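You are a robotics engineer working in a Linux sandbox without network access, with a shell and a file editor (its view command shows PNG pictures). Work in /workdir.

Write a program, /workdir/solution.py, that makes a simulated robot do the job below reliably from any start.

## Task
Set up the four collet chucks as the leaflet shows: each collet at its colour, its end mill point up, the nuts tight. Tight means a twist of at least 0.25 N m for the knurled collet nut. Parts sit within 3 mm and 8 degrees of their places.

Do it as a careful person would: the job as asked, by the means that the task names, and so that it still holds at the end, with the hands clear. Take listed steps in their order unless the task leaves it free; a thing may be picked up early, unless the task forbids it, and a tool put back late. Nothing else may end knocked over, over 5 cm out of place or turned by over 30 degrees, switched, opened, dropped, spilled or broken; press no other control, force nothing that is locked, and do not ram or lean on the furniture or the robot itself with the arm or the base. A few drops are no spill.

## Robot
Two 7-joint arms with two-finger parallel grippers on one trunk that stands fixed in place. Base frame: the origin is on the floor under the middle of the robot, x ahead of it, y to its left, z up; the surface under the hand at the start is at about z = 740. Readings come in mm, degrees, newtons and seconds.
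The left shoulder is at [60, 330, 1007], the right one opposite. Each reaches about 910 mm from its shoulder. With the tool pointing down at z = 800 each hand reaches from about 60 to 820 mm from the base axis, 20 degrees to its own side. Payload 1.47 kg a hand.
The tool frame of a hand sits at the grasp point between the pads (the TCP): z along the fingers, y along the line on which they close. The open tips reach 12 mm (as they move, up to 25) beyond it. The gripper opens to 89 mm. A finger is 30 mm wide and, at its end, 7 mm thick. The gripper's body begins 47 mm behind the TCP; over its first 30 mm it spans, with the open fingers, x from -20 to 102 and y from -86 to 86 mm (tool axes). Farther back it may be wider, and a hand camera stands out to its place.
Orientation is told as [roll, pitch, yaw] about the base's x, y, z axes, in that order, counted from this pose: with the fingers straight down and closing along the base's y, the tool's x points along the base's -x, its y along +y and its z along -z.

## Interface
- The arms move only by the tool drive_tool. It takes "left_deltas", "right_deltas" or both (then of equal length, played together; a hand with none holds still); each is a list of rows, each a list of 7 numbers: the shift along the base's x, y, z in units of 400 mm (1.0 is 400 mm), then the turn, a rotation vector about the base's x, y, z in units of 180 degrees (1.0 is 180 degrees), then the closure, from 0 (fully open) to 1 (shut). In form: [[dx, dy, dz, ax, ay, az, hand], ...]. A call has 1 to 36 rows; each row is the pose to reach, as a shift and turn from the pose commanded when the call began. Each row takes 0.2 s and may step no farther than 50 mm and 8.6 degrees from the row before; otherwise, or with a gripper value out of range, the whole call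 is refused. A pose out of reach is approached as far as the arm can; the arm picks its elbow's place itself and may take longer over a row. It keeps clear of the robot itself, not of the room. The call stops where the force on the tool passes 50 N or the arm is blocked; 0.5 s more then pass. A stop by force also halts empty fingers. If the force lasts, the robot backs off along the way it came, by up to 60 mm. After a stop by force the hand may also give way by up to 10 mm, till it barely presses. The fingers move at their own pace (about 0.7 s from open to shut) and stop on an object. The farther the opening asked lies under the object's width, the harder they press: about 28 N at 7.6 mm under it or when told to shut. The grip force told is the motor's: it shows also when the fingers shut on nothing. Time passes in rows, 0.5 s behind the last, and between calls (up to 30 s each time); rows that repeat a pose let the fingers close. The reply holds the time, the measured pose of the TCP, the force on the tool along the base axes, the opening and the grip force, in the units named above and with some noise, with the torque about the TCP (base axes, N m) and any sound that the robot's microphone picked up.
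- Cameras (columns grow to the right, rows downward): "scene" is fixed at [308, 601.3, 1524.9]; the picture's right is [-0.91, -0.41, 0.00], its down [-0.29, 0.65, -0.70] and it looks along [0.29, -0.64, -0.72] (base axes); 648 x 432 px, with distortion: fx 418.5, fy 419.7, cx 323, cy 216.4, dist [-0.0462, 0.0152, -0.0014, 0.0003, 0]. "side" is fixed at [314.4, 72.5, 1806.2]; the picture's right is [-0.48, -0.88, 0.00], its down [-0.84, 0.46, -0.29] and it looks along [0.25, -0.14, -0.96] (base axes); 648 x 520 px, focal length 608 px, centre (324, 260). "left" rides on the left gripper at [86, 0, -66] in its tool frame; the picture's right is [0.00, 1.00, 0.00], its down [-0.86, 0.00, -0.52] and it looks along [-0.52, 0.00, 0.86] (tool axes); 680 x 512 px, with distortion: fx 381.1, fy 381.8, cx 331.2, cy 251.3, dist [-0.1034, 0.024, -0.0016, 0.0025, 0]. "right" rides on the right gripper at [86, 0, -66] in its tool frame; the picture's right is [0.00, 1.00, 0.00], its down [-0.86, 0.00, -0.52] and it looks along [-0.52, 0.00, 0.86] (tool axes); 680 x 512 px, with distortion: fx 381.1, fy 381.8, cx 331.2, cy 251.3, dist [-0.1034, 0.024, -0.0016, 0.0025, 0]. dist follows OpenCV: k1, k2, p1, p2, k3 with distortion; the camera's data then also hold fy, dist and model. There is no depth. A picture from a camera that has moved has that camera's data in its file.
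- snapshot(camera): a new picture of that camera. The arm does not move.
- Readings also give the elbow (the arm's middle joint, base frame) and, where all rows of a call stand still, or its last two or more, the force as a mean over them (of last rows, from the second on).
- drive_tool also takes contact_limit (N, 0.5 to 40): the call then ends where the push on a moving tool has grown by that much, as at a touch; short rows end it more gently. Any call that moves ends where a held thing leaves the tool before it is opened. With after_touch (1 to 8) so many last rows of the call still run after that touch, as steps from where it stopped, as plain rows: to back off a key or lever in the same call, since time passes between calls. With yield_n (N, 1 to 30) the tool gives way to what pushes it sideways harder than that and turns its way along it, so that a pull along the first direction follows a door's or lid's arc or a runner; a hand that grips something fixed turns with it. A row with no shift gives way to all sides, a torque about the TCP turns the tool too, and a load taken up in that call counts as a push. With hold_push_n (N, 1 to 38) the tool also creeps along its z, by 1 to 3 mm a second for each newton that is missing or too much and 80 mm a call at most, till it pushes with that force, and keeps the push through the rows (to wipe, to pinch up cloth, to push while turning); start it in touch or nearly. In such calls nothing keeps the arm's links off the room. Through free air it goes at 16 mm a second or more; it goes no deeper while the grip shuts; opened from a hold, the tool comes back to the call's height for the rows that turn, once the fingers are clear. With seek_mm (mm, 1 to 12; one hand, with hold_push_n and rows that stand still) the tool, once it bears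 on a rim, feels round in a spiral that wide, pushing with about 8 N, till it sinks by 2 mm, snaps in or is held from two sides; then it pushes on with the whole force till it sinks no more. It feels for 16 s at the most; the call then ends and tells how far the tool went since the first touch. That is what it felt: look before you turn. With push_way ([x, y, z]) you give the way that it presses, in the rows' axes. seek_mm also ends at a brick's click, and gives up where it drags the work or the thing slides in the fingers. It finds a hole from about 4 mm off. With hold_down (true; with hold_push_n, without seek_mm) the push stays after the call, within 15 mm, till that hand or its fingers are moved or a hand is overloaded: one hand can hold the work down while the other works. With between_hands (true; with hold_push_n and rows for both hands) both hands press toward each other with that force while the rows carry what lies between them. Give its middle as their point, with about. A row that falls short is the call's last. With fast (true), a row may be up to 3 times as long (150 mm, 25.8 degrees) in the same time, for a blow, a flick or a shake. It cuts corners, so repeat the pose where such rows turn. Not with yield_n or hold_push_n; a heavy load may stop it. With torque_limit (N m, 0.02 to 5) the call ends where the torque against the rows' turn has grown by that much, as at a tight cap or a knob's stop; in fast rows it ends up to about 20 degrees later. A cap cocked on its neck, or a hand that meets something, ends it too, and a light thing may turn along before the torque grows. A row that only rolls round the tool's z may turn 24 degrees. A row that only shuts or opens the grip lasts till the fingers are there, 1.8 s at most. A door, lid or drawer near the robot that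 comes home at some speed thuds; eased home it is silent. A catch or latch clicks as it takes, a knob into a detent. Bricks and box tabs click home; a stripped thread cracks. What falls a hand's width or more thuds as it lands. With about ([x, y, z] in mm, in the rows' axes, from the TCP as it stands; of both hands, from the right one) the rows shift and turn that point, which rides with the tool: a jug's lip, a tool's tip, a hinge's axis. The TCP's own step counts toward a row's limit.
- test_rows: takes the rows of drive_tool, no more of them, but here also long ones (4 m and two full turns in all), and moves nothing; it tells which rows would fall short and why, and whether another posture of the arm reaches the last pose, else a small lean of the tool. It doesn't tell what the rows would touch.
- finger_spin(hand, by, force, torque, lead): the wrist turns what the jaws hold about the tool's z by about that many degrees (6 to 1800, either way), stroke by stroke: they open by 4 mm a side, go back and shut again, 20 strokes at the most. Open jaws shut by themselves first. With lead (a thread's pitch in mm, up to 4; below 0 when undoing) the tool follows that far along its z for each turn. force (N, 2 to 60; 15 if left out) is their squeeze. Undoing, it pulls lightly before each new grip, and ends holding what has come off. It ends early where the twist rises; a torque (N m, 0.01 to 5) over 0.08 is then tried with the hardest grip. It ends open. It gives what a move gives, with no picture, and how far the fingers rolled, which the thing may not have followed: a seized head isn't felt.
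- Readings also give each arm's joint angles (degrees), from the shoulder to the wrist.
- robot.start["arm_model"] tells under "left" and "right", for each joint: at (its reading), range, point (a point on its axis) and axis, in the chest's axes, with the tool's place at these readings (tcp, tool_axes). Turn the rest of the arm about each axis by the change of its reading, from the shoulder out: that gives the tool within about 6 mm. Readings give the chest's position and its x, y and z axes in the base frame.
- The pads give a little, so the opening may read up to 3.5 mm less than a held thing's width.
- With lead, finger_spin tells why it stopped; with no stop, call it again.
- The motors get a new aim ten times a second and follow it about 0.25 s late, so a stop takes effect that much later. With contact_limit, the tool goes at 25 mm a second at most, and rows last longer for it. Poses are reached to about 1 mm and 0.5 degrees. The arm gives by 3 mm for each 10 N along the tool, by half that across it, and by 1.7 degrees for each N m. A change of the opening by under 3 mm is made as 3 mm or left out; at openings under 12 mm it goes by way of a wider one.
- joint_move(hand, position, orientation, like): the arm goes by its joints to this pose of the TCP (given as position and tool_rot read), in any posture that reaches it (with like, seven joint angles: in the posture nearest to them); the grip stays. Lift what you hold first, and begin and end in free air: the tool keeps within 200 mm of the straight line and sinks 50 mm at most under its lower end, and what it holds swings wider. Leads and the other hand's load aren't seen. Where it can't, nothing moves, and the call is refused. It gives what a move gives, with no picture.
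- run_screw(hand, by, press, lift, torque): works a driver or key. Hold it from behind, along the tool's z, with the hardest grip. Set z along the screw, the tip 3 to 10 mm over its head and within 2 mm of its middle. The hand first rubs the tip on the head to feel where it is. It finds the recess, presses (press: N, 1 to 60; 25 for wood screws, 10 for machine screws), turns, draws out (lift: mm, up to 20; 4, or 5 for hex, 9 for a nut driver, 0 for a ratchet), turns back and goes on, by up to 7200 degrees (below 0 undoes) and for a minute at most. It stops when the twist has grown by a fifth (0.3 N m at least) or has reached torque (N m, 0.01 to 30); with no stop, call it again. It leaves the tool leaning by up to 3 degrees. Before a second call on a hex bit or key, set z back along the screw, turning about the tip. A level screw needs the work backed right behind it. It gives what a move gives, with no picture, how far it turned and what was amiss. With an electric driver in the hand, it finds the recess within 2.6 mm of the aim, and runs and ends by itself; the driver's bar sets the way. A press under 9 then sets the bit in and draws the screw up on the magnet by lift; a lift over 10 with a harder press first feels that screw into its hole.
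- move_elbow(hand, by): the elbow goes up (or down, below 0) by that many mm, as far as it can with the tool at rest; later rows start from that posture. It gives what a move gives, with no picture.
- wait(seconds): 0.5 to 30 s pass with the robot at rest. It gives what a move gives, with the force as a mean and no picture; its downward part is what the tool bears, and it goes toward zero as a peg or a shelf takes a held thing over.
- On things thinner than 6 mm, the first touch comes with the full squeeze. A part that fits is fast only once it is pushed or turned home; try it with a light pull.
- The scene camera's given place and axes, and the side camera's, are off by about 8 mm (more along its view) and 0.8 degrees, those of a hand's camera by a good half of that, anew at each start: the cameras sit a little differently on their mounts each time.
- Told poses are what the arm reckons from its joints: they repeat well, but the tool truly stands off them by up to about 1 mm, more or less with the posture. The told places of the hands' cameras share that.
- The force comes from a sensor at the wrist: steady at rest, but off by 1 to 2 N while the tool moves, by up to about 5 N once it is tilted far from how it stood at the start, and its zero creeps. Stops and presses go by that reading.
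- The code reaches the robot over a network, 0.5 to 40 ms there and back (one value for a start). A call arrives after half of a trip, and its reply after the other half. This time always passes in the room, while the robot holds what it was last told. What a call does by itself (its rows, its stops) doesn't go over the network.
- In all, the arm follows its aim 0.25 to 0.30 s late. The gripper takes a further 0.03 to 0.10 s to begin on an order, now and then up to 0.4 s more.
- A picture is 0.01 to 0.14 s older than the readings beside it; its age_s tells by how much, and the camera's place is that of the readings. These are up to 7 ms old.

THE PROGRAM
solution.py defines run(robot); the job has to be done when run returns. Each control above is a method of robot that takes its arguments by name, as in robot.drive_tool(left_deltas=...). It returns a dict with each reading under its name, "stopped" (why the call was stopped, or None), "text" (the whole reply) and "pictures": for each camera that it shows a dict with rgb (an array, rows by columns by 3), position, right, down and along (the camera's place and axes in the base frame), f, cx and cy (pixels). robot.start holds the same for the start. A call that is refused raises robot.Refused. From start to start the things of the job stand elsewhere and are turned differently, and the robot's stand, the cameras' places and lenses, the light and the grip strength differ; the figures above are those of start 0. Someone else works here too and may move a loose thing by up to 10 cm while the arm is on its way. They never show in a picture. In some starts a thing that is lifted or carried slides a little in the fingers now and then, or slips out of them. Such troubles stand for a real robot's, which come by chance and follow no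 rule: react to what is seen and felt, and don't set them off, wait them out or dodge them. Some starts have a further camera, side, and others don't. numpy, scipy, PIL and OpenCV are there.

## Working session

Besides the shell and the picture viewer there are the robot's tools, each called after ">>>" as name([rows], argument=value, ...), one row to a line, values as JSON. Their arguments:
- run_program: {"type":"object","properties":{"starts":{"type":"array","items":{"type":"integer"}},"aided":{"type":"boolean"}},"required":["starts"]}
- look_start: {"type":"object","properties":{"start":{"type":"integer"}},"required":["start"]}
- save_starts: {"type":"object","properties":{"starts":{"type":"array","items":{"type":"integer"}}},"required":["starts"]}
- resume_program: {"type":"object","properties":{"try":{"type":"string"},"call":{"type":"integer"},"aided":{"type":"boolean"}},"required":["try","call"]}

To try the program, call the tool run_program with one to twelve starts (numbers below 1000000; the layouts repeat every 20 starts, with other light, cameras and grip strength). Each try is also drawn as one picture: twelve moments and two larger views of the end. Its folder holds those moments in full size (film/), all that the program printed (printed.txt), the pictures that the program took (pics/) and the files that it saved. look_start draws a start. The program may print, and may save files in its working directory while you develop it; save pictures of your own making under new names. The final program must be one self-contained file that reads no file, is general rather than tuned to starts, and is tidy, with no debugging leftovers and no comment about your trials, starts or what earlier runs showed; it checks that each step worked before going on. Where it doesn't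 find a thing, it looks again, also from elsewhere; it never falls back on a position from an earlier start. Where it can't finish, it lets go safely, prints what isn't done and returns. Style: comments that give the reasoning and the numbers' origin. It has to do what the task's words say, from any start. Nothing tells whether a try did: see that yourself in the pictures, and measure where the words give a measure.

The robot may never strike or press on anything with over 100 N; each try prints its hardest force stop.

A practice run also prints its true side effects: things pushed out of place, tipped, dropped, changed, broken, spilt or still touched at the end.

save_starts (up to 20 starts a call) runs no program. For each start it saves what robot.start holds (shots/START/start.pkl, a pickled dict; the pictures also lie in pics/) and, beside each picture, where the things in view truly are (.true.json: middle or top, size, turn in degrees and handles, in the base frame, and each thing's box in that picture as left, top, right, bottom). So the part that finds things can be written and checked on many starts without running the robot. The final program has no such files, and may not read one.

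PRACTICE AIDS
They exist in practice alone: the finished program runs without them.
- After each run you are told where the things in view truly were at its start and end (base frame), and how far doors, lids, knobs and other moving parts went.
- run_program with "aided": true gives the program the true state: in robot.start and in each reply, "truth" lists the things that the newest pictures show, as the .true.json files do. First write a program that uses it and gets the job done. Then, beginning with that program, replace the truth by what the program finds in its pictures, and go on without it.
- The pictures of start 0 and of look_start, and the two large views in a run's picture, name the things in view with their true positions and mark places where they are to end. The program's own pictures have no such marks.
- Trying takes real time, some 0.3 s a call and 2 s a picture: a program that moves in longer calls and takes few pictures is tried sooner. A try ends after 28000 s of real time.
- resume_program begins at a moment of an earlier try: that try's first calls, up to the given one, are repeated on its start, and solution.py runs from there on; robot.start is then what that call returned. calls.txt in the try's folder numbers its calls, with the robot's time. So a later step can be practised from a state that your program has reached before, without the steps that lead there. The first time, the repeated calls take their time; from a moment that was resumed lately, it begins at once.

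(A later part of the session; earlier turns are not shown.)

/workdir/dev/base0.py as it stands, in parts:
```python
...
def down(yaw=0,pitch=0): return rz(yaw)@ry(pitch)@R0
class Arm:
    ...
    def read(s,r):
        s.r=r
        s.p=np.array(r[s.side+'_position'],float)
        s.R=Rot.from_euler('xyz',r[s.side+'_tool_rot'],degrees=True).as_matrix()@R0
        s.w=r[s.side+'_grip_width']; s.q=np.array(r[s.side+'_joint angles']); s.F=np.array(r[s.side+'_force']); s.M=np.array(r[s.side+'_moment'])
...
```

>>> run_program(starts=[19], aided=true)

```text
start 19: the program ran to its end; ended at 56 s after 46 calls; force stops 0; side effects: none; picture: runs/005_start19/film.png
truly, at the start (base frame, mm): setting block middle [606.0, -3.0, 774.0], turned -4.0 degrees; collet chuck middle [580.0, 360.0, 808.0], turned 90.0 degrees; red collet middle [637.0, -241.0, 763.0], turned 88.0 degrees; six millimetre end mill middle [694.0, -311.0, 774.0], turned 88.0 degrees; collet chuck middle [496.0, 307.0, 792.0], turned 11.0 degrees; yellow collet middle [680.0, -456.0, 757.0], turned -83.0 degrees; eight millimetre end mill middle [699.0, -175.0, 777.0], turned 88.0 degrees; collet chuck middle [660.0, 360.0, 808.0], turned -180.0 degrees; green collet middle [639.0, -173.0, 763.0], turned 88.0 degrees; ten millimetre end mill middle [692.0, -379.0, 782.0], turned 88.0 degrees; collet chuck middle [660.0, 280.0, 808.0], turned 90.0 degrees; blue collet middle [635.0, -309.0, 763.0], turned 88.0 degrees; twelve millimetre end mill middle [697.0, -243.0, 787.0], turned 88.0 degrees; knurled collet nut middle [573.0, -171.0, 767.0], turned 88.0 degrees; knurled collet nut middle [558.0, -278.0, 767.0], turned -81.0 degrees; knurled collet nut middle [509.0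, -340.0, 751.0], turned 101.0 degrees
truly, at the end (base frame, mm): setting block middle [491.0, 6.0, 774.0], turned -2.0 degrees; collet chuck middle [580.0, 360.0, 808.0], turned 90.0 degrees; red collet middle [637.0, -241.0, 763.0], turned 88.0 degrees; six millimetre end mill middle [694.0, -311.0, 774.0], turned 88.0 degrees; collet chuck middle [496.0, 307.0, 792.0], turned 11.0 degrees; yellow collet middle [680.0, -456.0, 757.0], turned -83.0 degrees; eight millimetre end mill middle [699.0, -175.0, 777.0], turned 88.0 degrees; collet chuck middle [660.0, 360.0, 808.0], turned -180.0 degrees; green collet middle [639.0, -173.0, 763.0], turned 88.0 degrees; ten millimetre end mill middle [692.0, -379.0, 782.0], turned 88.0 degrees; collet chuck middle [660.0, 280.0, 808.0], turned 90.0 degrees; blue collet middle [635.0, -309.0, 763.0], turned 88.0 degrees; twelve millimetre end mill middle [697.0, -243.0, 787.0], turned 88.0 degrees; knurled collet nut middle [573.0, -171.0, 767.0], turned 88.0 degrees; knurled collet nut middle [558.0, -278.0, 767.0], turned -81.0 degrees; knurled collet nut middle [509.0, -340.0, 751.0], turned 101.0 degrees
, 0] [558.5  29.8 778.4] [17.7  9.8 -1.5] [-0.45 -0.35 -0.42] 70.0 None [([564.0, 30.0, 774.0], -3.0)]
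[-20, -20, 0] [539.8  15.6 777.5] [14.9 18.2  0. ] [ 0.06 -0.33  0.38] 70.0 None [([549.0, 16.0, 774.0], -2.0)]
[-20, 0, 0] [520.    7.6 778. ] [19.   6.3 -0.6] [ 0.57 -0.43  0.4 ] 70.0 None [([532.0, 7.0, 774.0], -2.0)]
[0, 0, 3] [517.2   7.2 778.5] [17.9  4.5 -5.6] [ 0.05 -0.27  0.21] 70.0 None [([530.0, 7.0, 774.0], -2.0)]
[-20, 0, 0] [496.8   4.7 779.1] [17.3  3.1 -2.9] [ 0.53 -0.21  0.2 ] 70.0 None [([513.0, 4.0, 774.0], -3.0)]
left move to [496.8   4.7 779.1] at [496.9   4.8 779.1] err 0.14 0.00 stop None q [  29.2   29.1    8.2  111.3   -7.5   39.5 -140.6] w 88.8 F [ 0.1  0.  -0.2] t 37.7 pics [] dt 1.3
left move to [496.9   4.8 879.1] at [485.4  -2.8 881.2] err 13.94 1.47 stop None q [  27.4   18.8   11.7  107.8   -4.4   53.9 -142.7] w 88.8 F [-0.1  0.  -0.5] t 38.8 pics [] dt 0.6
left move to [513.   4. 840.] at [513.5   4.1 841. ] err 1.12 0.22 stop None q [  26.3   25.3   10.6  105.4   -6.    49.7 -143.4] w 33.6 F [-0.3  0.  -0.3] t 40.3 pics [] dt 0.8
left move to [513.   4. 840.] at [513.4   4.  840. ] err 0.40 0.22 stop None q [  26.3   25.4   10.6  105.5   -6.    49.6 -143.4] w 33.6 F [-0.3  0.2 -0.4] t 41.0 pics [] dt 0.4
left move to [513.   4. 810.] at [512.7   3.8 826.7] err 16.70 0.00 stop stopped in row 10 (left hand): the force on the tool changed by as much as was asked; the commanded pose now lies on the row's line, as far along as the tool got q [  26.3   26.6   10.6  106.1   -6.4   47.8 -143.1] w 34.0 F [ 0.1 -0.3  0.2] t 43.4 pics [] dt 1.5
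left move to [512.7   3.8 827.5] at [512.6   3.6 828.1] err 0.64 0.00 stop None q [  26.3   26.4   10.6  106.1   -6.4   47.9 -143.1] w 33.6 F [-0.2 -0.4 -0.1] t 44.2 pics [] dt 0.5
[-19.9725907    1.04671912  -0.        ] [500.3   5.3 828.1] [13.5 -4.1 -6. ] [-0.02 -0.39  0.  ] 33.2 None [([513.0, 4.0, 774.0], -3.0)]
[-19.9725907    1.04671912  -0.        ] [486.9   9.  831.3] [22.1 -1.2 -3.4] [ 0.   -0.57 -0.07] 33.6 None [([500.0, 6.0, 774.0], -2.0)]
[-19.9725907    1.04671912  -0.        ] [456.2   6.1 832.9] [ 3.5 -0.1  5.5] [ 0.04  0.04 -0.02] 34.0 None [([491.0, 6.0, 774.0], -2.0)]
[ 7.98903628 -0.41868765  0.        ] [458.4   4.2 832.8] [-5.6  0.6  9.5] [0.15 0.08 0.07] 34.0 None [([491.0, 6.0, 774.0], -2.0)]
left move to [458.4   4.2 932.8] at [461.1   6.  928.1] err 5.71 0.25 stop None q [  25.5   11.1   14.3  110.2   -3.    59.1 -141.9] w 33.6 F [0.  0.  0.2] t 55.6 pics [] dt 0.7
```

View /workdir/dev/v.png

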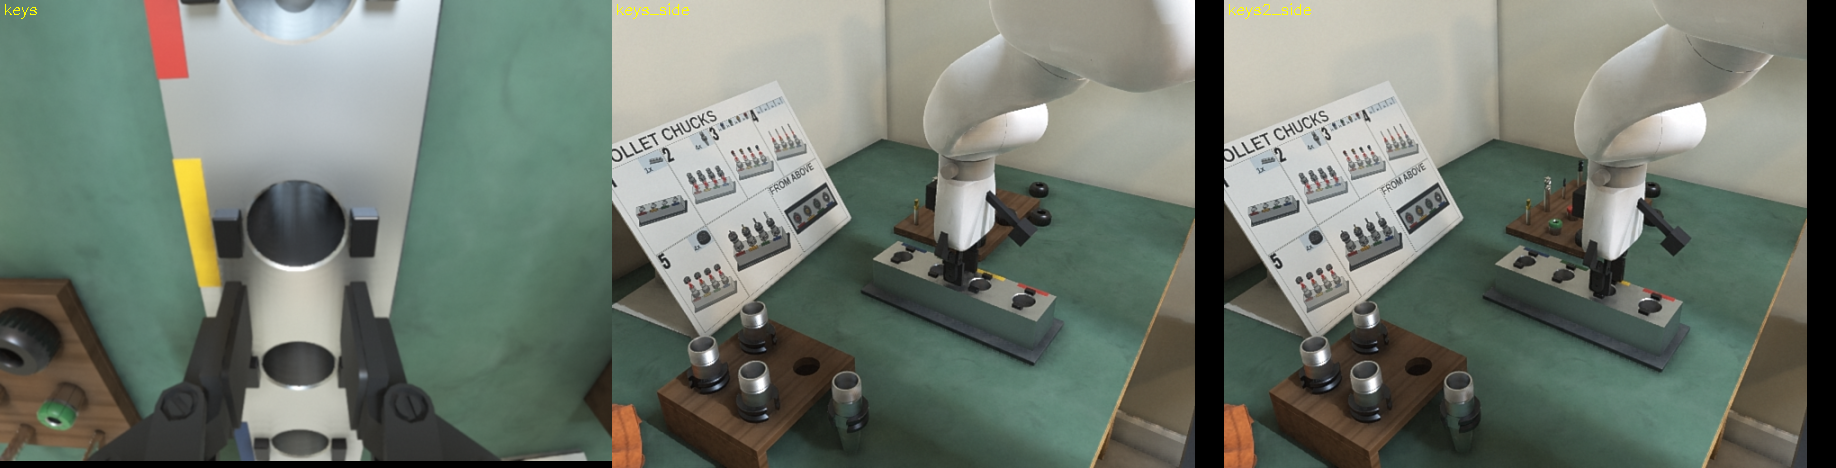

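```bash
cd /workdir; cat > dev/cams.py <<'E'
import pickle,numpy as np
from scipy.spatial.transform import Rotation as Rot
np.set_printoptions(precision=2,suppress=True,linewidth=200)
R0=np.diag([-1.,1.,-1.])
for s in range(0,20,2):
    d=pickle.load(open(f'shots/{s}/start.pkl','rb'))
    for side in('left','right'):
        p=d['pictures'][side]; R=Rot.from_euler('xyz',d[side+'_tool_rot'],degrees=True).as_matrix()@R0
        C=R.T@np.stack([p['right'],p['down'],p['along']],1)
        print(s,side,R.T@(p['position']-d[side+'_position']),C[:,0],C[:,2],p['f'],p.get('fy'),p['cx'],p['cy'],p.get('dist'),p['rgb'].shape)
    print('   scene',d['pictures']['scene']['position'],d['pictures']['scene']['along'],d['pictures']['scene']['f'])
E
python3 dev/cams.py
cat > dev/ex4.py <<'E'
def run(robot):
    log=[]
    rng=np.random.default_rng(0)
    pickle.dump(robot.start['arm_model'],open('model.pkl','wb'))
    for side,sg in(('right',-1),('left',1)):
        A=Arm(robot,side); cp=A.p.copy(); cR=A.R.copy()
        def go(p,R,hold=0,step=45):
            nonlocal cp,cR
            p=np.array(p,float)
            d=p-cp; rv=Rot.from_matrix(R@cR.T).as_rotvec(degrees=True)
            n=int(max(1,np.ceil(np.linalg.norm(d)/step),np.ceil(np.linalg.norm(rv)/8)))
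            rows=[[*(d*i/n/400),*(rv*i/n/180),0] for i in range(1,n+1)]; rows+=[rows[-1]]*hold
            t=A.r['clock']; r=A.rows(rows); cp=p; cR=R
            print(side,'d',np.round(d,1),'n',n,'hold',hold,'err',np.round(A.p-cp,1),np.round(Rot.from_matrix(A.R@cR.T).as_rotvec(degrees=True),1),'q',A.q,round(r['clock']-t,1),r['stopped'])
            log.append((side,A.q,A.p,A.R))
        go([450,sg*300,1000],down(90)); go([550,sg*300,950],down(90)); go([550,sg*300,950],down(90),hold=2); go([550,sg*100,950],down(180),hold=2)
        go([500,sg*100,950],down(180));go([500,sg*100,920],down(180),step=10)
        for d in([.3,0,0],[.3,0,0],[0,.3,0],[0,.3,0],[-.6,0,0],[0,-.6,0],[1,1,0],[0,0,-3],[0,0,-3],[-1,-1,0]):
            go(cp+d,cR)
        go([500,sg*0,950],down(270),hold=2); go([700,sg*300,950],down(270),hold=2); go([740,sg*300,950],down(180,15),hold=2)
        r=robot.joint_move(hand=side,position=[400,sg*330,1050],orientation=[0,0,90],like=[0,-10,0,100,0,70,-90*sg]); A.read(r); print(r['text'].split('\n')[0],A.p,A.q,r['stopped']); cp=np.array([400,sg*330,1050.]); cR=down(90)
        go([400,sg*350,1050],down(90))
        print(robot.test_rows(**{side+'_deltas':[[1,0,0,0,0,0,0]]}))
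    pickle.dump(log,open('log.pkl','wb'))
E
cat dev/base0.py dev/ex4.py > solution.py
```

```text
0 left [ 87.3   -0.01 -64.4 ] [-0.  1. -0.] [-0.52 -0.    0.86] 381.1 381.8 331.2 251.3 [-0.1   0.02 -0.    0.    0.  ] (512, 680, 3)
0 right [ 85.5    0.45 -66.5 ] [-0.  1.  0.] [-0.52 -0.    0.86] 381.1 381.8 331.2 251.3 [-0.1   0.02 -0.    0.    0.  ] (512, 680, 3)
   scene [ 308.   601.3 1524.9] [ 0.29 -0.64 -0.72] 418.5
2 left [ 86.8   0.1 -64.6] [0. 1. 0.] [-0.52  0.    0.86] 381.1 381.8 331.2 251.3 [-0.1   0.02 -0.    0.    0.  ] (512, 680, 3)
2 right [ 85.38   0.23 -66.75] [-0.  1.  0.] [-0.52 -0.    0.86] 381.1 381.8 331.2 251.3 [-0.1   0.02 -0.    0.    0.  ] (512, 680, 3)
   scene [ 828.3  938.1 1543.3] [-0.21 -0.81 -0.54] 557.2
4 left [ 86.9    0.24 -64.5 ] [-0.  1. -0.] [-0.52  0.    0.86] 381.1 381.8 331.2 251.3 [-0.1   0.02 -0.    0.    0.  ] (512, 680, 3)
4 right [ 85.5    0.35 -66.9 ] [-0.  1. -0.] [-0.52 -0.    0.86] 381.1 381.8 331.2 251.3 [-0.1   0.02 -0.    0.    0.  ] (512, 680, 3)
   scene [ 220.5  558.5 1615. ] [ 0.42 -0.49 -0.76] 443.1
6 left [ 87.19   0.   -64.45] [0. 1. 0.] [-0.52 -0.    0.86] 381.1 381.8 331.2 251.3 [-0.1   0.02 -0.    0.    0.  ] (512, 680, 3)
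6 right [ 85.4   -0.18 -66.8 ] [0. 1. 0.] [-0.52 -0.    0.86] 381.1 381.8 331.2 251.3 [-0.1   0.02 -0.    0.    0.  ] (512, 680, 3)
   scene [ 212.7  992.9 1570.3] [ 0.38 -0.74 -0.55] 557.2
8 left [ 86.29   0.2  -63.15] [-0.  1. -0.] [-0.52 -0.    0.86] 381.1 381.8 331.2 251.3 [-0.1   0.02 -0.    0.    0.  ] (512, 680, 3)
8 right [ 85.3   0.4 -67. ] [ 0.  1. -0.] [-0.52  0.    0.86] 381.1 381.8 331.2 251.3 [-0.1   0.02 -0.    0.    0.  ] (512, 680, 3)
   scene [ 426.7  569.7 1660.4] [ 0.15 -0.54 -0.83] 381.1
10 left [ 86.99   0.05 -64.45] [-0.  1.  0.] [-0.52 -0.    0.86] 381.1 381.8 331.2 251.3 [-0.1   0.02 -0.    0.    0.  ] (512, 680, 3)
10 right [ 85.3   0.5 -67. ] [-0.  1.  0.] [-0.52 -0.    0.86] 381.1 381.8 331.2 251.3 [-0.1   0.02 -0.    0.    0.  ] (512, 680, 3)
   scene [ 766.4  509.1 1620.4] [-0.23 -0.58 -0.78] 382.8
12 left [ 87.69  -0.1  -64.25] [0. 1. 0.] [-0.52  0.    0.86] 381.1 381.8 331.2 251.3 [-0.1   0.02 -0.    0.    0.  ] (512, 680, 3)
12 right [ 85.5   0.5 -67.1] [0. 1. 0.] [-0.52  0.    0.86] 381.1 381.8 331.2 251.3 [-0.1   0.02 -0.    0.    0.  ] (512, 680, 3)
   scene [ 233.7  720.8 1473.1] [ 0.38 -0.68 -0.63] 467.2
14 left [ 86.9  -0.2 -64.5] [-0.  1.  0.] [-0.52 -0.    0.86] 381.1 381.8 331.2 251.3 [-0.1   0.02 -0.    0.    0.  ] (512, 680, 3)
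14 right [ 89.1   0.2 -64.7] [-0.  1. -0.] [-0.52 -0.    0.86] 381.1 381.8 331.2 251.3 [-0.1   0.02 -0.    0.    0.  ] (512, 680, 3)
   scene [ 522.4  547.2 1656.9] [ 0.06 -0.56 -0.82] 386.3
16 left [ 86.8   0.  -64.4] [0. 1. 0.] [-0.52 -0.    0.86] 381.1 381.8 331.2 251.3 [-0.1   0.02 -0.    0.    0.  ] (512, 680, 3)
16 right [ 85.4   0.2 -66.7] [0. 1. 0.] [-0.52 -0.    0.86] 381.1 381.8 331.2 251.3 [-0.1   0.02 -0.    0.    0.  ] (512, 680, 3)
   scene [ 591.3  461.  1658.8] [-0.09 -0.52 -0.85] 383.2
18 left [ 87.1    0.05 -64.5 ] [-0.  1. -0.] [-0.52  0.    0.85] 381.1 381.8 331.2 251.3 [-0.1   0.02 -0.    0.    0.  ] (512, 680, 3)
18 right [ 85.4   -0.22 -67.  ] [-0.  1. -0.] [-0.52  0.    0.85] 381.1 381.8 331.2 251.3 [-0.1   0.02 -0.    0.    0.  ] (512, 680, 3)
   scene [ 901.7  619.3 1862.3] [-0.24 -0.59 -0.77] 549.7
```

>>> run_program(starts=[19])

```text
start 19: the program ran to its end; ended at 56 s after 44 calls; force stops 0; side effects: none; picture: runs/006_start19/film.png
truly, at the start (base frame, mm): setting block middle [606.0, -3.0, 774.0], turned -4.0 degrees; collet chuck middle [580.0, 360.0, 808.0], turned 90.0 degrees; red collet middle [637.0, -241.0, 763.0], turned 88.0 degrees; six millimetre end mill middle [694.0, -311.0, 774.0], turned 88.0 degrees; collet chuck middle [496.0, 307.0, 792.0], turned 11.0 degrees; yellow collet middle [680.0, -456.0, 757.0], turned -83.0 degrees; eight millimetre end mill middle [699.0, -175.0, 777.0], turned 88.0 degrees; collet chuck middle [660.0, 360.0, 808.0], turned -180.0 degrees; green collet middle [639.0, -173.0, 763.0], turned 88.0 degrees; ten millimetre end mill middle [692.0, -379.0, 782.0], turned 88.0 degrees; collet chuck middle [660.0, 280.0, 808.0], turned 90.0 degrees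; blue collet middle [635.0, -309.0, 763.0], turned 88.0 degrees; twelve millimetre end mill middle [697.0, -243.0, 787.0], turned 88.0 degrees; knurled collet nut middle [573.0, -171.0, 767.0], turned 88.0 degrees; knurled collet nut middle [558.0, -278.0, 767.0], turned -81.0 degrees; knurled collet nut middle [509.0, -340.0, 751.0], turned 101.0 degrees
truly, at the end (base frame, mm): setting block middle [606.0, -3.0, 774.0], turned -4.0 degrees; collet chuck middle [580.0, 360.0, 808.0], turned 90.0 degrees; red collet middle [637.0, -241.0, 763.0], turned 88.0 degrees; six millimetre end mill middle [694.0, -311.0, 774.0], turned 88.0 degrees; collet chuck middle [496.0, 307.0, 792.0], turned 11.0 degrees; yellow collet middle [680.0, -456.0, 757.0], turned -83.0 degrees; eight millimetre end mill middle [699.0, -175.0, 777.0], turned 88.0 degrees; collet chuck middle [660.0, 360.0, 808.0], turned -180.0 degrees; green collet middle [639.0, -173.0, 763.0], turned 88.0 degrees; ten millimetre end mill middle [692.0, -379.0, 782.0], turned 88.0 degrees; collet chuck middle [660.0, 280.0, 808.0], turned 90.0 degrees; blue collet middle [635.0, -309.0, 763.0], turned 88.0 degrees; twelve millimetre end mill middle [697.0, -243.0, 787.0], turned 88.0 degrees; knurled collet nut middle [573.0, -171.0, 767.0], turned 88.0 degrees; knurled collet nut middle [558.0, -278.0, 767.0], turned -81.0 degrees; knurled collet nut middle [509.0, -340.0, 751.0], turned 101.0 degrees
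 -0.1] q [2.750e+01 8.100e+00 1.000e-01 1.151e+02 3.000e-01 5.690e+01 2.740e+01] 0.7 None
left d [0.3 0.  0. ] n 1 hold 0 err [-0.2 -0.6 -0.3] [-0.2  0.2 -0.1] q [2.750e+01 8.100e+00 1.000e-01 1.152e+02 3.000e-01 5.690e+01 2.740e+01] 0.7 None
left d [0.  0.3 0. ] n 1 hold 0 err [-0.2 -0.9 -0.3] [-0.2  0.2 -0.1] q [2.750e+01 8.100e+00 1.000e-01 1.152e+02 3.000e-01 5.690e+01 2.740e+01] 0.8 None
left d [0.  0.3 0. ] n 1 hold 0 err [-0.2 -0.8 -0.3] [-0.2  0.3 -0.1] q [2.750e+01 8.000e+00 1.000e-01 1.152e+02 3.000e-01 5.690e+01 2.730e+01] 0.7 None
left d [-0.6  0.   0. ] n 1 hold 0 err [ 0.3 -0.9 -0.2] [-0.2  0.2 -0.1] q [2.750e+01 8.000e+00 1.000e-01 1.152e+02 3.000e-01 5.690e+01 2.730e+01] 0.7 None
left d [ 0.  -0.6  0. ] n 1 hold 0 err [ 0.1 -0.8 -0.2] [-0.2  0.2  0. ] q [2.750e+01 8.000e+00 1.000e-01 1.152e+02 3.000e-01 5.690e+01 2.740e+01] 0.8 None
left d [1. 1. 0.] n 1 hold 0 err [ 0.2 -0.8 -0.3] [-0.2  0.3 -0.1] q [ 27.4   8.1   0.  115.1   0.3  56.9  27.2] 0.7 None
left d [ 0.  0. -3.] n 1 hold 0 err [ 0.2 -0.7 -0.3] [-0.2  0.3 -0.1] q [ 27.4   8.3   0.  115.4   0.3  56.4  27.2] 0.7 None
left d [ 0.  0. -3.] n 1 hold 0 err [-0.3 -1.4 -0.6] [-0.2  0.3 -0.1] q [2.740e+01 8.600e+00 1.000e-01 1.157e+02 3.000e-01 5.590e+01 2.730e+01] 0.7 None
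left d [-1. -1.  0.] n 1 hold 0 err [-0.3 -1.1 -0.3] [-0.2  0.2 -0.1] q [2.750e+01 8.400e+00 1.000e-01 1.159e+02 3.000e-01 5.590e+01 2.740e+01] 0.8 None
left d [   0. -100.   36.] n 12 hold 2 err [ 0.3 -1.2 -0.4] [0.2 0.  0.2] q [ 40.   16.4  -3.4  99.    0.9  64.8 126.5] 3.3 None
left d [200. 300.   0.] n 9 hold 2 err [-0.4 -1.1 -0.2] [0.2 0.  0.1] q [ 11.   36.3 -12.5  69.7   7.5  74.8  89.1] 2.7 None
left d [40.  0.  0.] n 12 hold 2 err [-0.3 -1.  -0.1] [-0.1  0.3 -0. ] q [ 1.  31.7  2.5 80.8 -2.5 52.8  4.1] 3.4 None
clock: 55.6 [ 400.1  330.2 1049.9] [ 24.8 -29.2 -19.5 128.9  -9.4  78.9 -80.3] None
left d [ 0. 20.  0.] n 1 hold 0 err [-0.2 -0.3  0.6] [-0.3 -0.2 -0.2] q [ 24.  -29.7 -21.4 128.8 -10.3  79.1 -83.2] 0.8 None
{'stopped': None, 'text': 'left hand would fall short: row 1 (row 1: the arm is stretched; short by 84.0 mm and 0.0 degrees; no clear posture reaches the last pose from here; it does with the tool turned by [0.0, -30.0, 0.0] degrees about the base axes)', 'left hand would fall short': 'row 1 (row 1: the arm is stretched; short by 84.0 mm and 0.0 degrees; no clear posture reaches the last pose from here; it does with the tool turned by [0.0, -30.0, 0.0] degrees about the base axes)', 'pictures': {}}
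```

```bash
cd /workdir; sed -i '1a np.set_printoptions(precision=2,suppress=True,linewidth=200)' dev/base0.py; head -23 runs/006_start19/printed.txt | python3 -c "
import sys,re
for l in sys.stdin: print(re.sub(r'-?\d\.\d+e[+-]\d+',lambda m:'%.1f'%float(m.group()),l).strip()[:170])"
cat > dev/fk.py <<'E'
import pickle,numpy as np
from scipy.spatial.transform import Rotation as Rot
np.set_printoptions(precision=2,suppress=True,linewidth=200)
M=pickle.load(open('runs/006_start19/model.pkl','rb')); log=pickle.load(open('runs/006_start19/log.pkl','rb'))
def fk(m,q):
    R=np.eye(3);t=np.zeros(3)
    for a,p,d in zip(m['axis'],m['point'],np.array(q)-m['at']):
        r=Rot.from_rotvec(np.radians(d)*np.array(a)/np.linalg.norm(a)).as_matrix(); t=t+R@(p-r@p); R=R@r
    return R@m['tcp']+t+[0,0,1007],R@np.array(m['tool_axes']).T
for side,q,p,R in log[:6]+log[16:19]+log[20:23]+log[-4:]:
    P,Q=fk(M[side],q); print(side,q,P-p,Rot.from_matrix(Q@R.T).as_rotvec(degrees=True))
for side in M: print(fk(M[side],np.zeros(7)))
E
python3 dev/fk.py
```

```text
right d [ 75.4 -28.3 -90.5] n 12 hold 0 err [-50.2  29.   60.3] [ -0.4   0.2 -60.3] q [  69.8  -39.5  -42.8  124.8  -25.6   87.1 -174. ] 2.5 stopped in row 6 (right hand)
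right d [100.   0. -50.] n 3 hold 0 err [-50.   28.5  60.2] [ -0.4   0.4 -60.3] q [  99.3  -39.   -72.5  113.8  -37.1   82.4 -172.2] 1.2 None
right d [0. 0. 0.] n 1 hold 2 err [-50.1  28.6  60.2] [ -0.4   0.2 -60.3] q [  99.2  -39.   -72.4  113.9  -37.2   82.3 -172.2] 1.2 None
right d [  0. 200.   0.] n 12 hold 2 err [-50.4 -87.7  59.9] [  -0.3   -0.5 -112.8] q [ 149.4  -98.7  -42.7  104.9  -86.7  138.2 -175.4] 1.9 None
right d [-50.   0.   0.] n 2 hold 0 err [-50.8 -88.   60.1] [  -0.3   -0.4 -113. ] q [ 144.9  -98.9  -43.4  113.7  -77.7  136.4 -167.1] 0.9 None
right d [  0.   0. -30.] n 3 hold 0 err [-50.8 -88.1  60.1] [  -0.5   -0.3 -112.8] q [ 142.5 -102.4  -46.4  117.6  -80.   134.6 -167.9] 1.2 None
right d [0.3 0.  0. ] n 1 hold 0 err [-49.9 -88.2  60.4] [  -0.6   -0.2 -112.9] q [ 142.5 -102.3  -46.4  117.4  -80.1  134.6 -168.1] 0.7 None
right d [0.3 0.  0. ] n 1 hold 0 err [-50.2 -88.1  60.4] [  -0.5   -0.3 -112.9] q [ 142.5 -102.3  -46.4  117.4  -80.1  134.6 -168.1] 0.7 None
right d [0.  0.3 0. ] n 1 hold 0 err [-50.3 -87.5  60.5] [  -0.5   -0.3 -112.9] q [ 142.6 -102.2  -46.5  117.3  -80.1  134.5 -168. ] 0.8 None
right d [0.  0.3 0. ] n 1 hold 0 err [-50.3 -87.8  60.5] [  -0.5   -0.3 -112.9] q [ 142.6 -102.2  -46.5  117.3  -80.1  134.5 -168. ] 0.7 None
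right d [-0.6  0.   0. ] n 1 hold 0 err [-50.7 -87.6  60.5] [  -0.5   -0.3 -112.9] q [ 142.6 -102.2  -46.5  117.5  -80.   134.5 -167.8] 0.7 None
right d [ 0.  -0.6  0. ] n 1 hold 0 err [-50.7 -88.2  60.5] [  -0.5   -0.3 -112.9] q [ 142.4 -102.3  -46.4  117.6  -79.9  134.5 -167.9] 0.7 None
right d [1. 1. 0.] n 1 hold 0 err [-50.3 -88.2  60.5] [  -0.6   -0.2 -112.9] q [ 142.6 -102.1  -46.6  117.3  -80.1  134.4 -168.1] 0.8 None
right d [ 0.  0. -3.] n 1 hold 0 err [-50.1 -88.   60.7] [  -0.5   -0.3 -112.9] q [ 142.3 -102.5  -46.9  117.7  -80.4  134.2 -168.1] 0.7 None
right d [ 0.  0. -3.] n 1 hold 0 err [-50.3 -87.8  59.8] [  -0.5   -0.3 -112.9] q [ 140.6 -101.3  -48.6  118.2  -79.6  132.1 -168.6] 0.7 None
right d [-1. -1.  0.] n 1 hold 0 err [-50.2 -87.9  59.9] [  -0.4   -0.3 -112.9] q [ 140.4 -101.4  -48.5  118.4  -79.4  132.1 -168.5] 0.8 None
right d [  0. 100.  36.] n 12 hold 2 err [ -51.  -175.7   26.7] [  0.4   0.5 166.9] q [ 154.7 -111.6  -36.7  116.9  -88.6  146.6 -175.4] 0.9 None
right d [ 200. -300.    0.] n 9 hold 2 err [-250.4  122.    26. ] [  0.4   0.8 166.7] q [ 155.3 -112.2  -35.9  116.9  -89.2  147.7 -175.3] 0.7 None
right d [40.  0.  0.] n 12 hold 2 err [-250.7  121.3   26.4] [-42.2  -0.5 161.3] q [134.3 -97.7 -53.2 125.3 -90.1 120.6 -93.6] 3.4 None
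clock: 23.1 [ 491.1 -199.   992.6] [133.4 -99.5 -49.4 125.4 -90.4 123.4 -89.4] stopped (right hand): the arm was blocked (upper arm on something outside); the commanded p
right d [  0. -20.   0.] n 1 hold 0 err [ 91.7 139.5 -57.6] [  15.3   -9.2 -108.9] q [131.6 -99.8 -49.2 125.9 -90.  123.3 -90.7] 1.0 stopped in row 1 (right hand): the ar
{'stopped': None, 'text': 'right hand would fall short: row 1 (row 1: joint 1 at its end (1 is at the shoulder); short by 89.0 mm and 0.0 degrees; no clear posture reache
left d [ -12.6  303.9 -109.2] n 12 hold 0 err [-0.3  0.2 -0.4] [0.1 0.1 0.1] q [  9.5 -16.3  -4.5 128.2  -1.5  68.1 -84.2] 27.3 None
right [  69.8  -39.5  -42.8  124.8  -25.6   87.1 -174. ] [-0.1   0.66  0.14] [ 0.02 -0.01  0.12]
right [  99.3  -39.   -72.5  113.8  -37.1   82.4 -172.2] [-0.11 -0.15 -0.06] [ 0.04  0.02 -0.03]
right [  99.2  -39.   -72.4  113.9  -37.2   82.3 -172.2] [ 0.09 -0.28 -0.04] [0.03 0.02 0.02]
right [ 149.4  -98.7  -42.7  104.9  -86.7  138.2 -175.4] [-0.09  0.04  0.57] [0.05 0.04 0.1 ]
right [ 144.9  -98.9  -43.4  113.7  -77.7  136.4 -167.1] [-0.19  0.34 -0.23] [0.04 0.06 0.13]
right [ 142.5 -102.4  -46.4  117.6  -80.   134.6 -167.9] [ 0.02  0.08 -0.09] [ 0.04  0.05 -0.05]
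right [ 154.7 -111.6  -36.7  116.9  -88.6  146.6 -175.4] [ 0.21 -0.04 -0.23] [0.03 0.03 0.05]
right [ 155.3 -112.2  -35.9  116.9  -89.2  147.7 -175.3] [ 0.01 -0.19 -0.05] [ 0.01  0.05 -0.04]
right [134.3 -97.7 -53.2 125.3 -90.1 120.6 -93.6] [-0.25  0.32  0.11] [0.05 0.02 0.06]
left [  9.5 -16.3  -4.5 128.2  -1.5  68.1 -84.2] [ 0.11 -0.55  0.45] [ 0.02 -0.08 -0.04]
left [  9.1   4.8  -5.5 114.    0.4  61.2 -86.6] [ 0.48 -1.    0.39] [-0.   -0.04 -0.02]
left [  9.1   5.1  -5.6 113.8   0.4  61.3 -86.7] [ 0.01 -0.55 -0.45] [ 0.05  0.06 -0.03]
left [ 40.   16.4  -3.4  99.    0.9  64.8 126.5] [-0.03 -0.04  0.04] [ 0.01  0.05 -0.05]
left [ 11.   36.3 -12.5  69.7   7.5  74.8  89.1] [ 0.14 -0.07  0.51] [-0.08  0.01  0.11]
left [ 1.  31.7  2.5 80.8 -2.5 52.8  4.1] [ 0.59 -0.99  0.32] [ 0.04 -0.07 -0.09]
left [ 24.  -29.7 -21.4 128.8 -10.3  79.1 -83.2] [ 0.28 -1.09  0.36] [-0.03 -0.02 -0.12]
(array([ -41.16,  329.99, 1889.17]), array([[-1., -0., -0.],
       [ 0., -1., -0.],
       [-0., -0.,  1.]]))
(array([ -40.81, -329.93, 1889.27]), array([[-1.,  0.,  0.],
       [-0., -1.,  0.],
       [ 0.,  0.,  1.]]))
```

```bash
cd /workdir; python3 - <<'E'
import pickle,numpy as np
from scipy.spatial.transform import Rotation as Rot
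np.set_printoptions(precision=1,suppress=True,linewidth=200)
for s in range(20):
    d=pickle.load(open(f'shots/{s}/start.pkl','rb'))
    print(s,np.array(d['left_joint angles']),np.array(d['left_elbow']),np.array(d['right_joint angles']),np.array(d['right_elbow']))
for side in('left','right'):
    m=d['arm_model'][side]
    R=np.eye(3);t=np.zeros(3)
    for a,p,dq in zip(m['axis'],m['point'],-np.array(m['at'])):
        print(side,R@p+t,R@a)
        r=Rot.from_rotvec(np.radians(dq)*np.array(a)/np.linalg.norm(a)).as_matrix(); t=t+R@(p-r@p); R=R@r
    print(R@m['tcp']+t)
E
sed -n 24,30p runs/006_start19/printed.txt | cut -c1-200; grep -o "stopped in row 6.*" runs/006_start19/printed.txt
```

```text
0 [  37.2  -10.9    1.8  107.5    0.4   83.3 -141.1] [  55.9  331.  1305. ] [-63.2 -44.1  34.9 122.   23.6  95.9 146.1] [   8.9 -161.9 1247.2]
1 [  42.    -7.6  -13.   117.3   -1.8   70.1 -150.2] [  77.1  331.  1304. ] [  17.9  -25.2   -2.2  121.8   -1.    83.4 -164. ] [ -13.  -355.9 1294.2]
2 [  32.1   13.2   11.9   88.6   -2.8   78.6 -135.7] [ 153.   258.9 1280.9] [-67.1 -16.4  43.4 122.2  11.8  70.2 151. ] [  74.9 -272.9 1298.9]
3 [  27.     1.8    7.7  109.    -0.2   69.2 -145.2] [ 111.2  296.  1297.9] [-48.6 -35.3  39.8 126.4  22.   82.8 162.6] [  -5.  -205.1 1269. ]
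4 [  34.4   -8.4    6.   106.6    0.9   81.7 -139.8] [  64.   321.  1303.8] [  44.7  -22.4  -26.4  116.    -9.5   84.3 -158.8] [  28.3 -395.  1295.8]
5 [  43.3    2.9    4.9   99.8   -0.3   77.4 -131.6] [ 106.1  280.8 1297. ] [-61.3 -33.6  35.  120.5  18.5  88.2 148.3] [  26.1 -205.1 1274.8]
6 [  27.1   -5.     2.6  116.7    0.2   68.1 -150.4] [  83.1  315.9 1302.9] [-52.8 -31.6  41.6 126.9  20.9  78.6 159.9] [  14.9 -213.1 1277. ]
7 [  28.9    0.9    5.6  102.7   -0.1   76.5 -145.5] [ 107.  298. 1299.] [-59.6 -41.4  31.8 126.3  20.4  90.5 145.5] [   3.  -178.1 1256. ]
8 [  48.4  -11.2  -19.8  113.    -3.9   77.5 -150.3] [  67.9  348.1 1304.2] [-63.6 -35.7  51.  120.5  27.1  84.6 158.7] [  32.  -182.9 1264. ]
9 [  32.6   -7.4    8.3  106.2    1.1   81.1 -139.3] [  66.9  315.8 1303.9] [-61.3 -31.5  40.1 114.5  19.7  90.6 154.6] [  33.  -209.9 1277.9]
10 [  26.3    6.7   12.3   86.3   -1.5   87.1 -141.3] [ 130.8  281.9 1292. ] [-67.3 -22.9  34.8 119.7  13.1  79.8 143. ] [  58.9 -249.9 1294.2]
11 [  41.8   16.2    3.4   87.1   -1.    76.7 -134.7] [ 156.1  239.9 1273.9] [-70.2 -26.3  42.8 115.3  17.6  84.8 147.6] [  61.  -228.1 1287.1]
12 [  27.6   -4.7    2.7  108.8    0.2   75.9 -149.7] [  83.9  315.1 1302.9] [-51.8 -39.2  37.9 118.8  22.9  93.7 160.8] [  -9.  -190.  1259.9]
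13 [  25.     5.2   12.8  100.2   -1.2   74.7 -141.9] [ 124.8  287.  1294.1] [-69.  -19.9  44.4 122.2  14.5  72.7 149.2] [  71.  -257.  1295.1]
14 [  23.6    2.6   11.2  111.8   -0.6   65.6 -145. ] [ 115.1  294.9 1297. ] [-55.8 -32.8  40.  127.7  20.8  79.3 155.3] [  18.3 -207.8 1274.9]
15 [   5.9    4.9   23.   100.7   -1.9   74.8 -150.6] [ 129.9  302.  1295.2] [-54.  -48.6  40.3 126.9  29.3  93.4 157.3] [ -26.  -153.  1230.9]
16 [  24.7    7.6   15.3   91.8   -2.    80.8 -139.8] [ 135.1  280.  1291.1] [-59.1 -32.9  40.5 120.8  20.7  85.6 154.9] [  25.1 -204.8 1275.1]
17 [  36.7   14.2    6.8   97.1   -1.8   68.8 -136.1] [ 154.1  252.1 1277.9] [-62.  -39.   33.7 122.9  20.4  90.8 145.7] [  15.1 -183.9 1262. ]
18 [  26.4    7.    12.6   87.1   -1.6   86.  -140.9] [ 132.  281. 1292.] [-73.5 -30.5  41.8 120.4  19.8  83.6 141.6] [  61.  -210.  1278.9]
19 [  30.5   10.3   10.6   81.2   -1.9   88.7 -139. ] [ 143.9  269.1 1285.9] [  54.2  -37.2  -30.   124.1  -17.6   89.3 -150.2] [  -0.9 -460.  1268.1]
left [ 60. 330.   0.] [ 0.  0. -1.]
left [ 60. 330.   0.] [0. 1. 0.]
left [ 60. 330. 293.] [ 0.  0. -1.]
left [112.5 330.  293. ] [0. 1. 0.]
left [ 35.  330.  635.5] [ 0.  0. -1.]
left [ 35.  330.  635.5] [0. 1. 0.]
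left [-41.1 330.  732.4] [ 0.  0. -1.]
[-41.2 330.  882.2]
right [  60. -330.    0.] [0. 0. 1.]
right [  60. -330.    0.] [-0.  1.  0.]
right [  60. -330.  293.] [0. 0. 1.]
right [ 112.6 -330.   293. ] [-0.  1. -0.]
right [  35.2 -329.9  635.5] [0. 0. 1.]
right [  35.2 -329.9  635.5] [-0.  1. -0.]
right [ -40.8 -330.   732.5] [0. 0. 1.]
[ -40.8 -329.9  882.3]
left d [100.   0. -50.] n 3 hold 0 err [-1.1 -0.9  0.6] [ 0.1 -0.   0. ] q [  9.1   4.8  -5.5 114.    0.4  61.2 -86.6] 1.9 None
left d [0. 0. 0.] n 1 hold 2 err [-0.1 -0.5  0.2] [0.1 0.1 0. ] q [  9.1   5.1  -5.6 113.8   0.4  61.3 -86.7] 2.0 None
left d [   0. -200.    0.] n 12 hold 2 err [-0.6 -0.9 -0.1] [-0.2  0.3  0. ] q [ 26.2  14.5  -1.1 101.5   0.6  64.1  24.8] 3.3 None
left d [-50.   0.   0.] n 2 hold 0 err [-0.4 -1.5 -0.3] [-0.2  0.2 -0.1] q [ 27.7   6.2   0.  112.5   0.2  61.4  27.5] 0.9 None
left d [  0.   0. -30.] n 3 hold 0 err [ 0.2 -0.4  0. ] [-0.2  0.3 -0.1] q [2.750e+01 8.000e+00 1.000e-01 1.152e+02 3.000e-01 5.700e+01 2.740e+01] 1.2 None
left d [0.3 0.  0. ] n 1 hold 0 err [ 0.3 -0.8 -0.3] [-0.2  0.3 -0.1] q [2.750e+01 8.100e+00 1.000e-01 1.151e+02 3.000e-01 5.690e+01 2.740e+01] 0.7 None
left d [0.3 0.  0. ] n 1 hold 0 err [-0.2 -0.6 -0.3] [-0.2  0.2 -0.1] q [2.750e+01 8.100e+00 1.000e-01 1.152e+02 3.000e-01 5.690e+01 2.740e+01] 0.7 None
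stopped in row 6 (right hand): the arm was blocked (forearm on something outside); the commanded pose is now the measured one
```

```bash
cd /workdir; python3 - <<'E'
import pickle,numpy as np,glob
from scipy.spatial.transform import Rotation as Rot
np.set_printoptions(precision=2,suppress=True,linewidth=200)
for f in sorted(glob.glob('runs/003_start16/*.pkl')):
    p=pickle.load(open(f,'rb')); R=p['tR']
    C=R.T@np.stack([p['right'],p['down'],p['along']],1)
    print(f.split('/')[-1],R.T@(p['position']-p['tp']),Rot.from_matrix(C).as_euler('xyz',degrees=True),p['age_s'])
for s in range(20):
    d=pickle.load(open(f'shots/{s}/start.pkl','rb'))
    print(s,{(d['pictures'][c]['f'],d['pictures'][c]['cx'],d['pictures'][c]['rgb'].shape) for c in('left','right')},end='; ')
E
```

```text
block0.pkl [ 86.59   0.21 -64.27] [-31.04  -0.11  90.03] 0.112
block1.pkl [ 87.    -0.25 -64.7 ] [-31.05  -0.1   89.92] 0.127
chuck0.pkl [ 86.81   0.1  -64.52] [-31.04  -0.13  90.05] 0.11
chuck1.pkl [ 87.14   0.04 -64.39] [-31.05  -0.19  89.96] 0.111
chuck2.pkl [ 87.04   0.1  -64.46] [-31.13  -0.1   89.91] 0.122
collet0.pkl [ 85.31   0.13 -67.  ] [-31.12  -0.15  90.02] 0.12
collet1.pkl [ 85.2    0.23 -66.6 ] [-31.11  -0.13  90.  ] 0.132
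collet2.pkl [ 85.62   0.16 -67.02] [-31.19  -0.09  89.86] 0.111
leaf0.pkl [ 86.88  -0.21 -64.36] [-31.04  -0.04  89.85] 0.105
leaf1.pkl [ 87.07   0.29 -64.57] [-31.06  -0.12  89.9 ] 0.125
leaf2.pkl [ 86.85   0.26 -64.28] [-31.1   -0.16  89.94] 0.107
leaf3.pkl [ 87.05   0.35 -64.76] [-31.05  -0.1   89.92] 0.137
leaf4.pkl [ 87.05  -0.05 -64.76] [-31.03  -0.14  89.89] 0.123
mill0.pkl [ 85.49  -0.11 -66.83] [-31.06  -0.14  89.89] 0.119
nut0.pkl [ 85.42   0.08 -66.65] [-31.12  -0.19  89.88] 0.111
0 {(381.1, 331.2, (512, 680, 3))}; 1 {(381.1, 331.2, (512, 680, 3))}; 2 {(381.1, 331.2, (512, 680, 3))}; 3 {(381.1, 331.2, (512, 680, 3))}; 4 {(381.1, 331.2, (512, 680, 3))}; 5 {(381.1, 331.2, (512, 680, 3))}; 6 {(381.1, 331.2, (512, 680, 3))}; 7 {(381.1, 331.2, (512, 680, 3))}; 8 {(381.1, 331.2, (512, 680, 3))}; 9 {(381.1, 331.2, (512, 680, 3))}; 10 {(381.1, 331.2, (512, 680, 3))}; 11 {(381.1, 331.2, (512, 680, 3))}; 12 {(381.1, 331.2, (512, 680, 3))}; 13 {(381.1, 331.2, (512, 680, 3))}; 14 {(381.1, 331.2, (512, 680, 3))}; 15 {(381.1, 331.2, (512, 680, 3))}; 16 {(381.1, 331.2, (512, 680, 3))}; 17 {(381.1, 331.2, (512, 680, 3))}; 18 {(381.1, 331.2, (512, 680, 3))}; 19 {(381.1, 331.2, (512, 680, 3))}; 
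```

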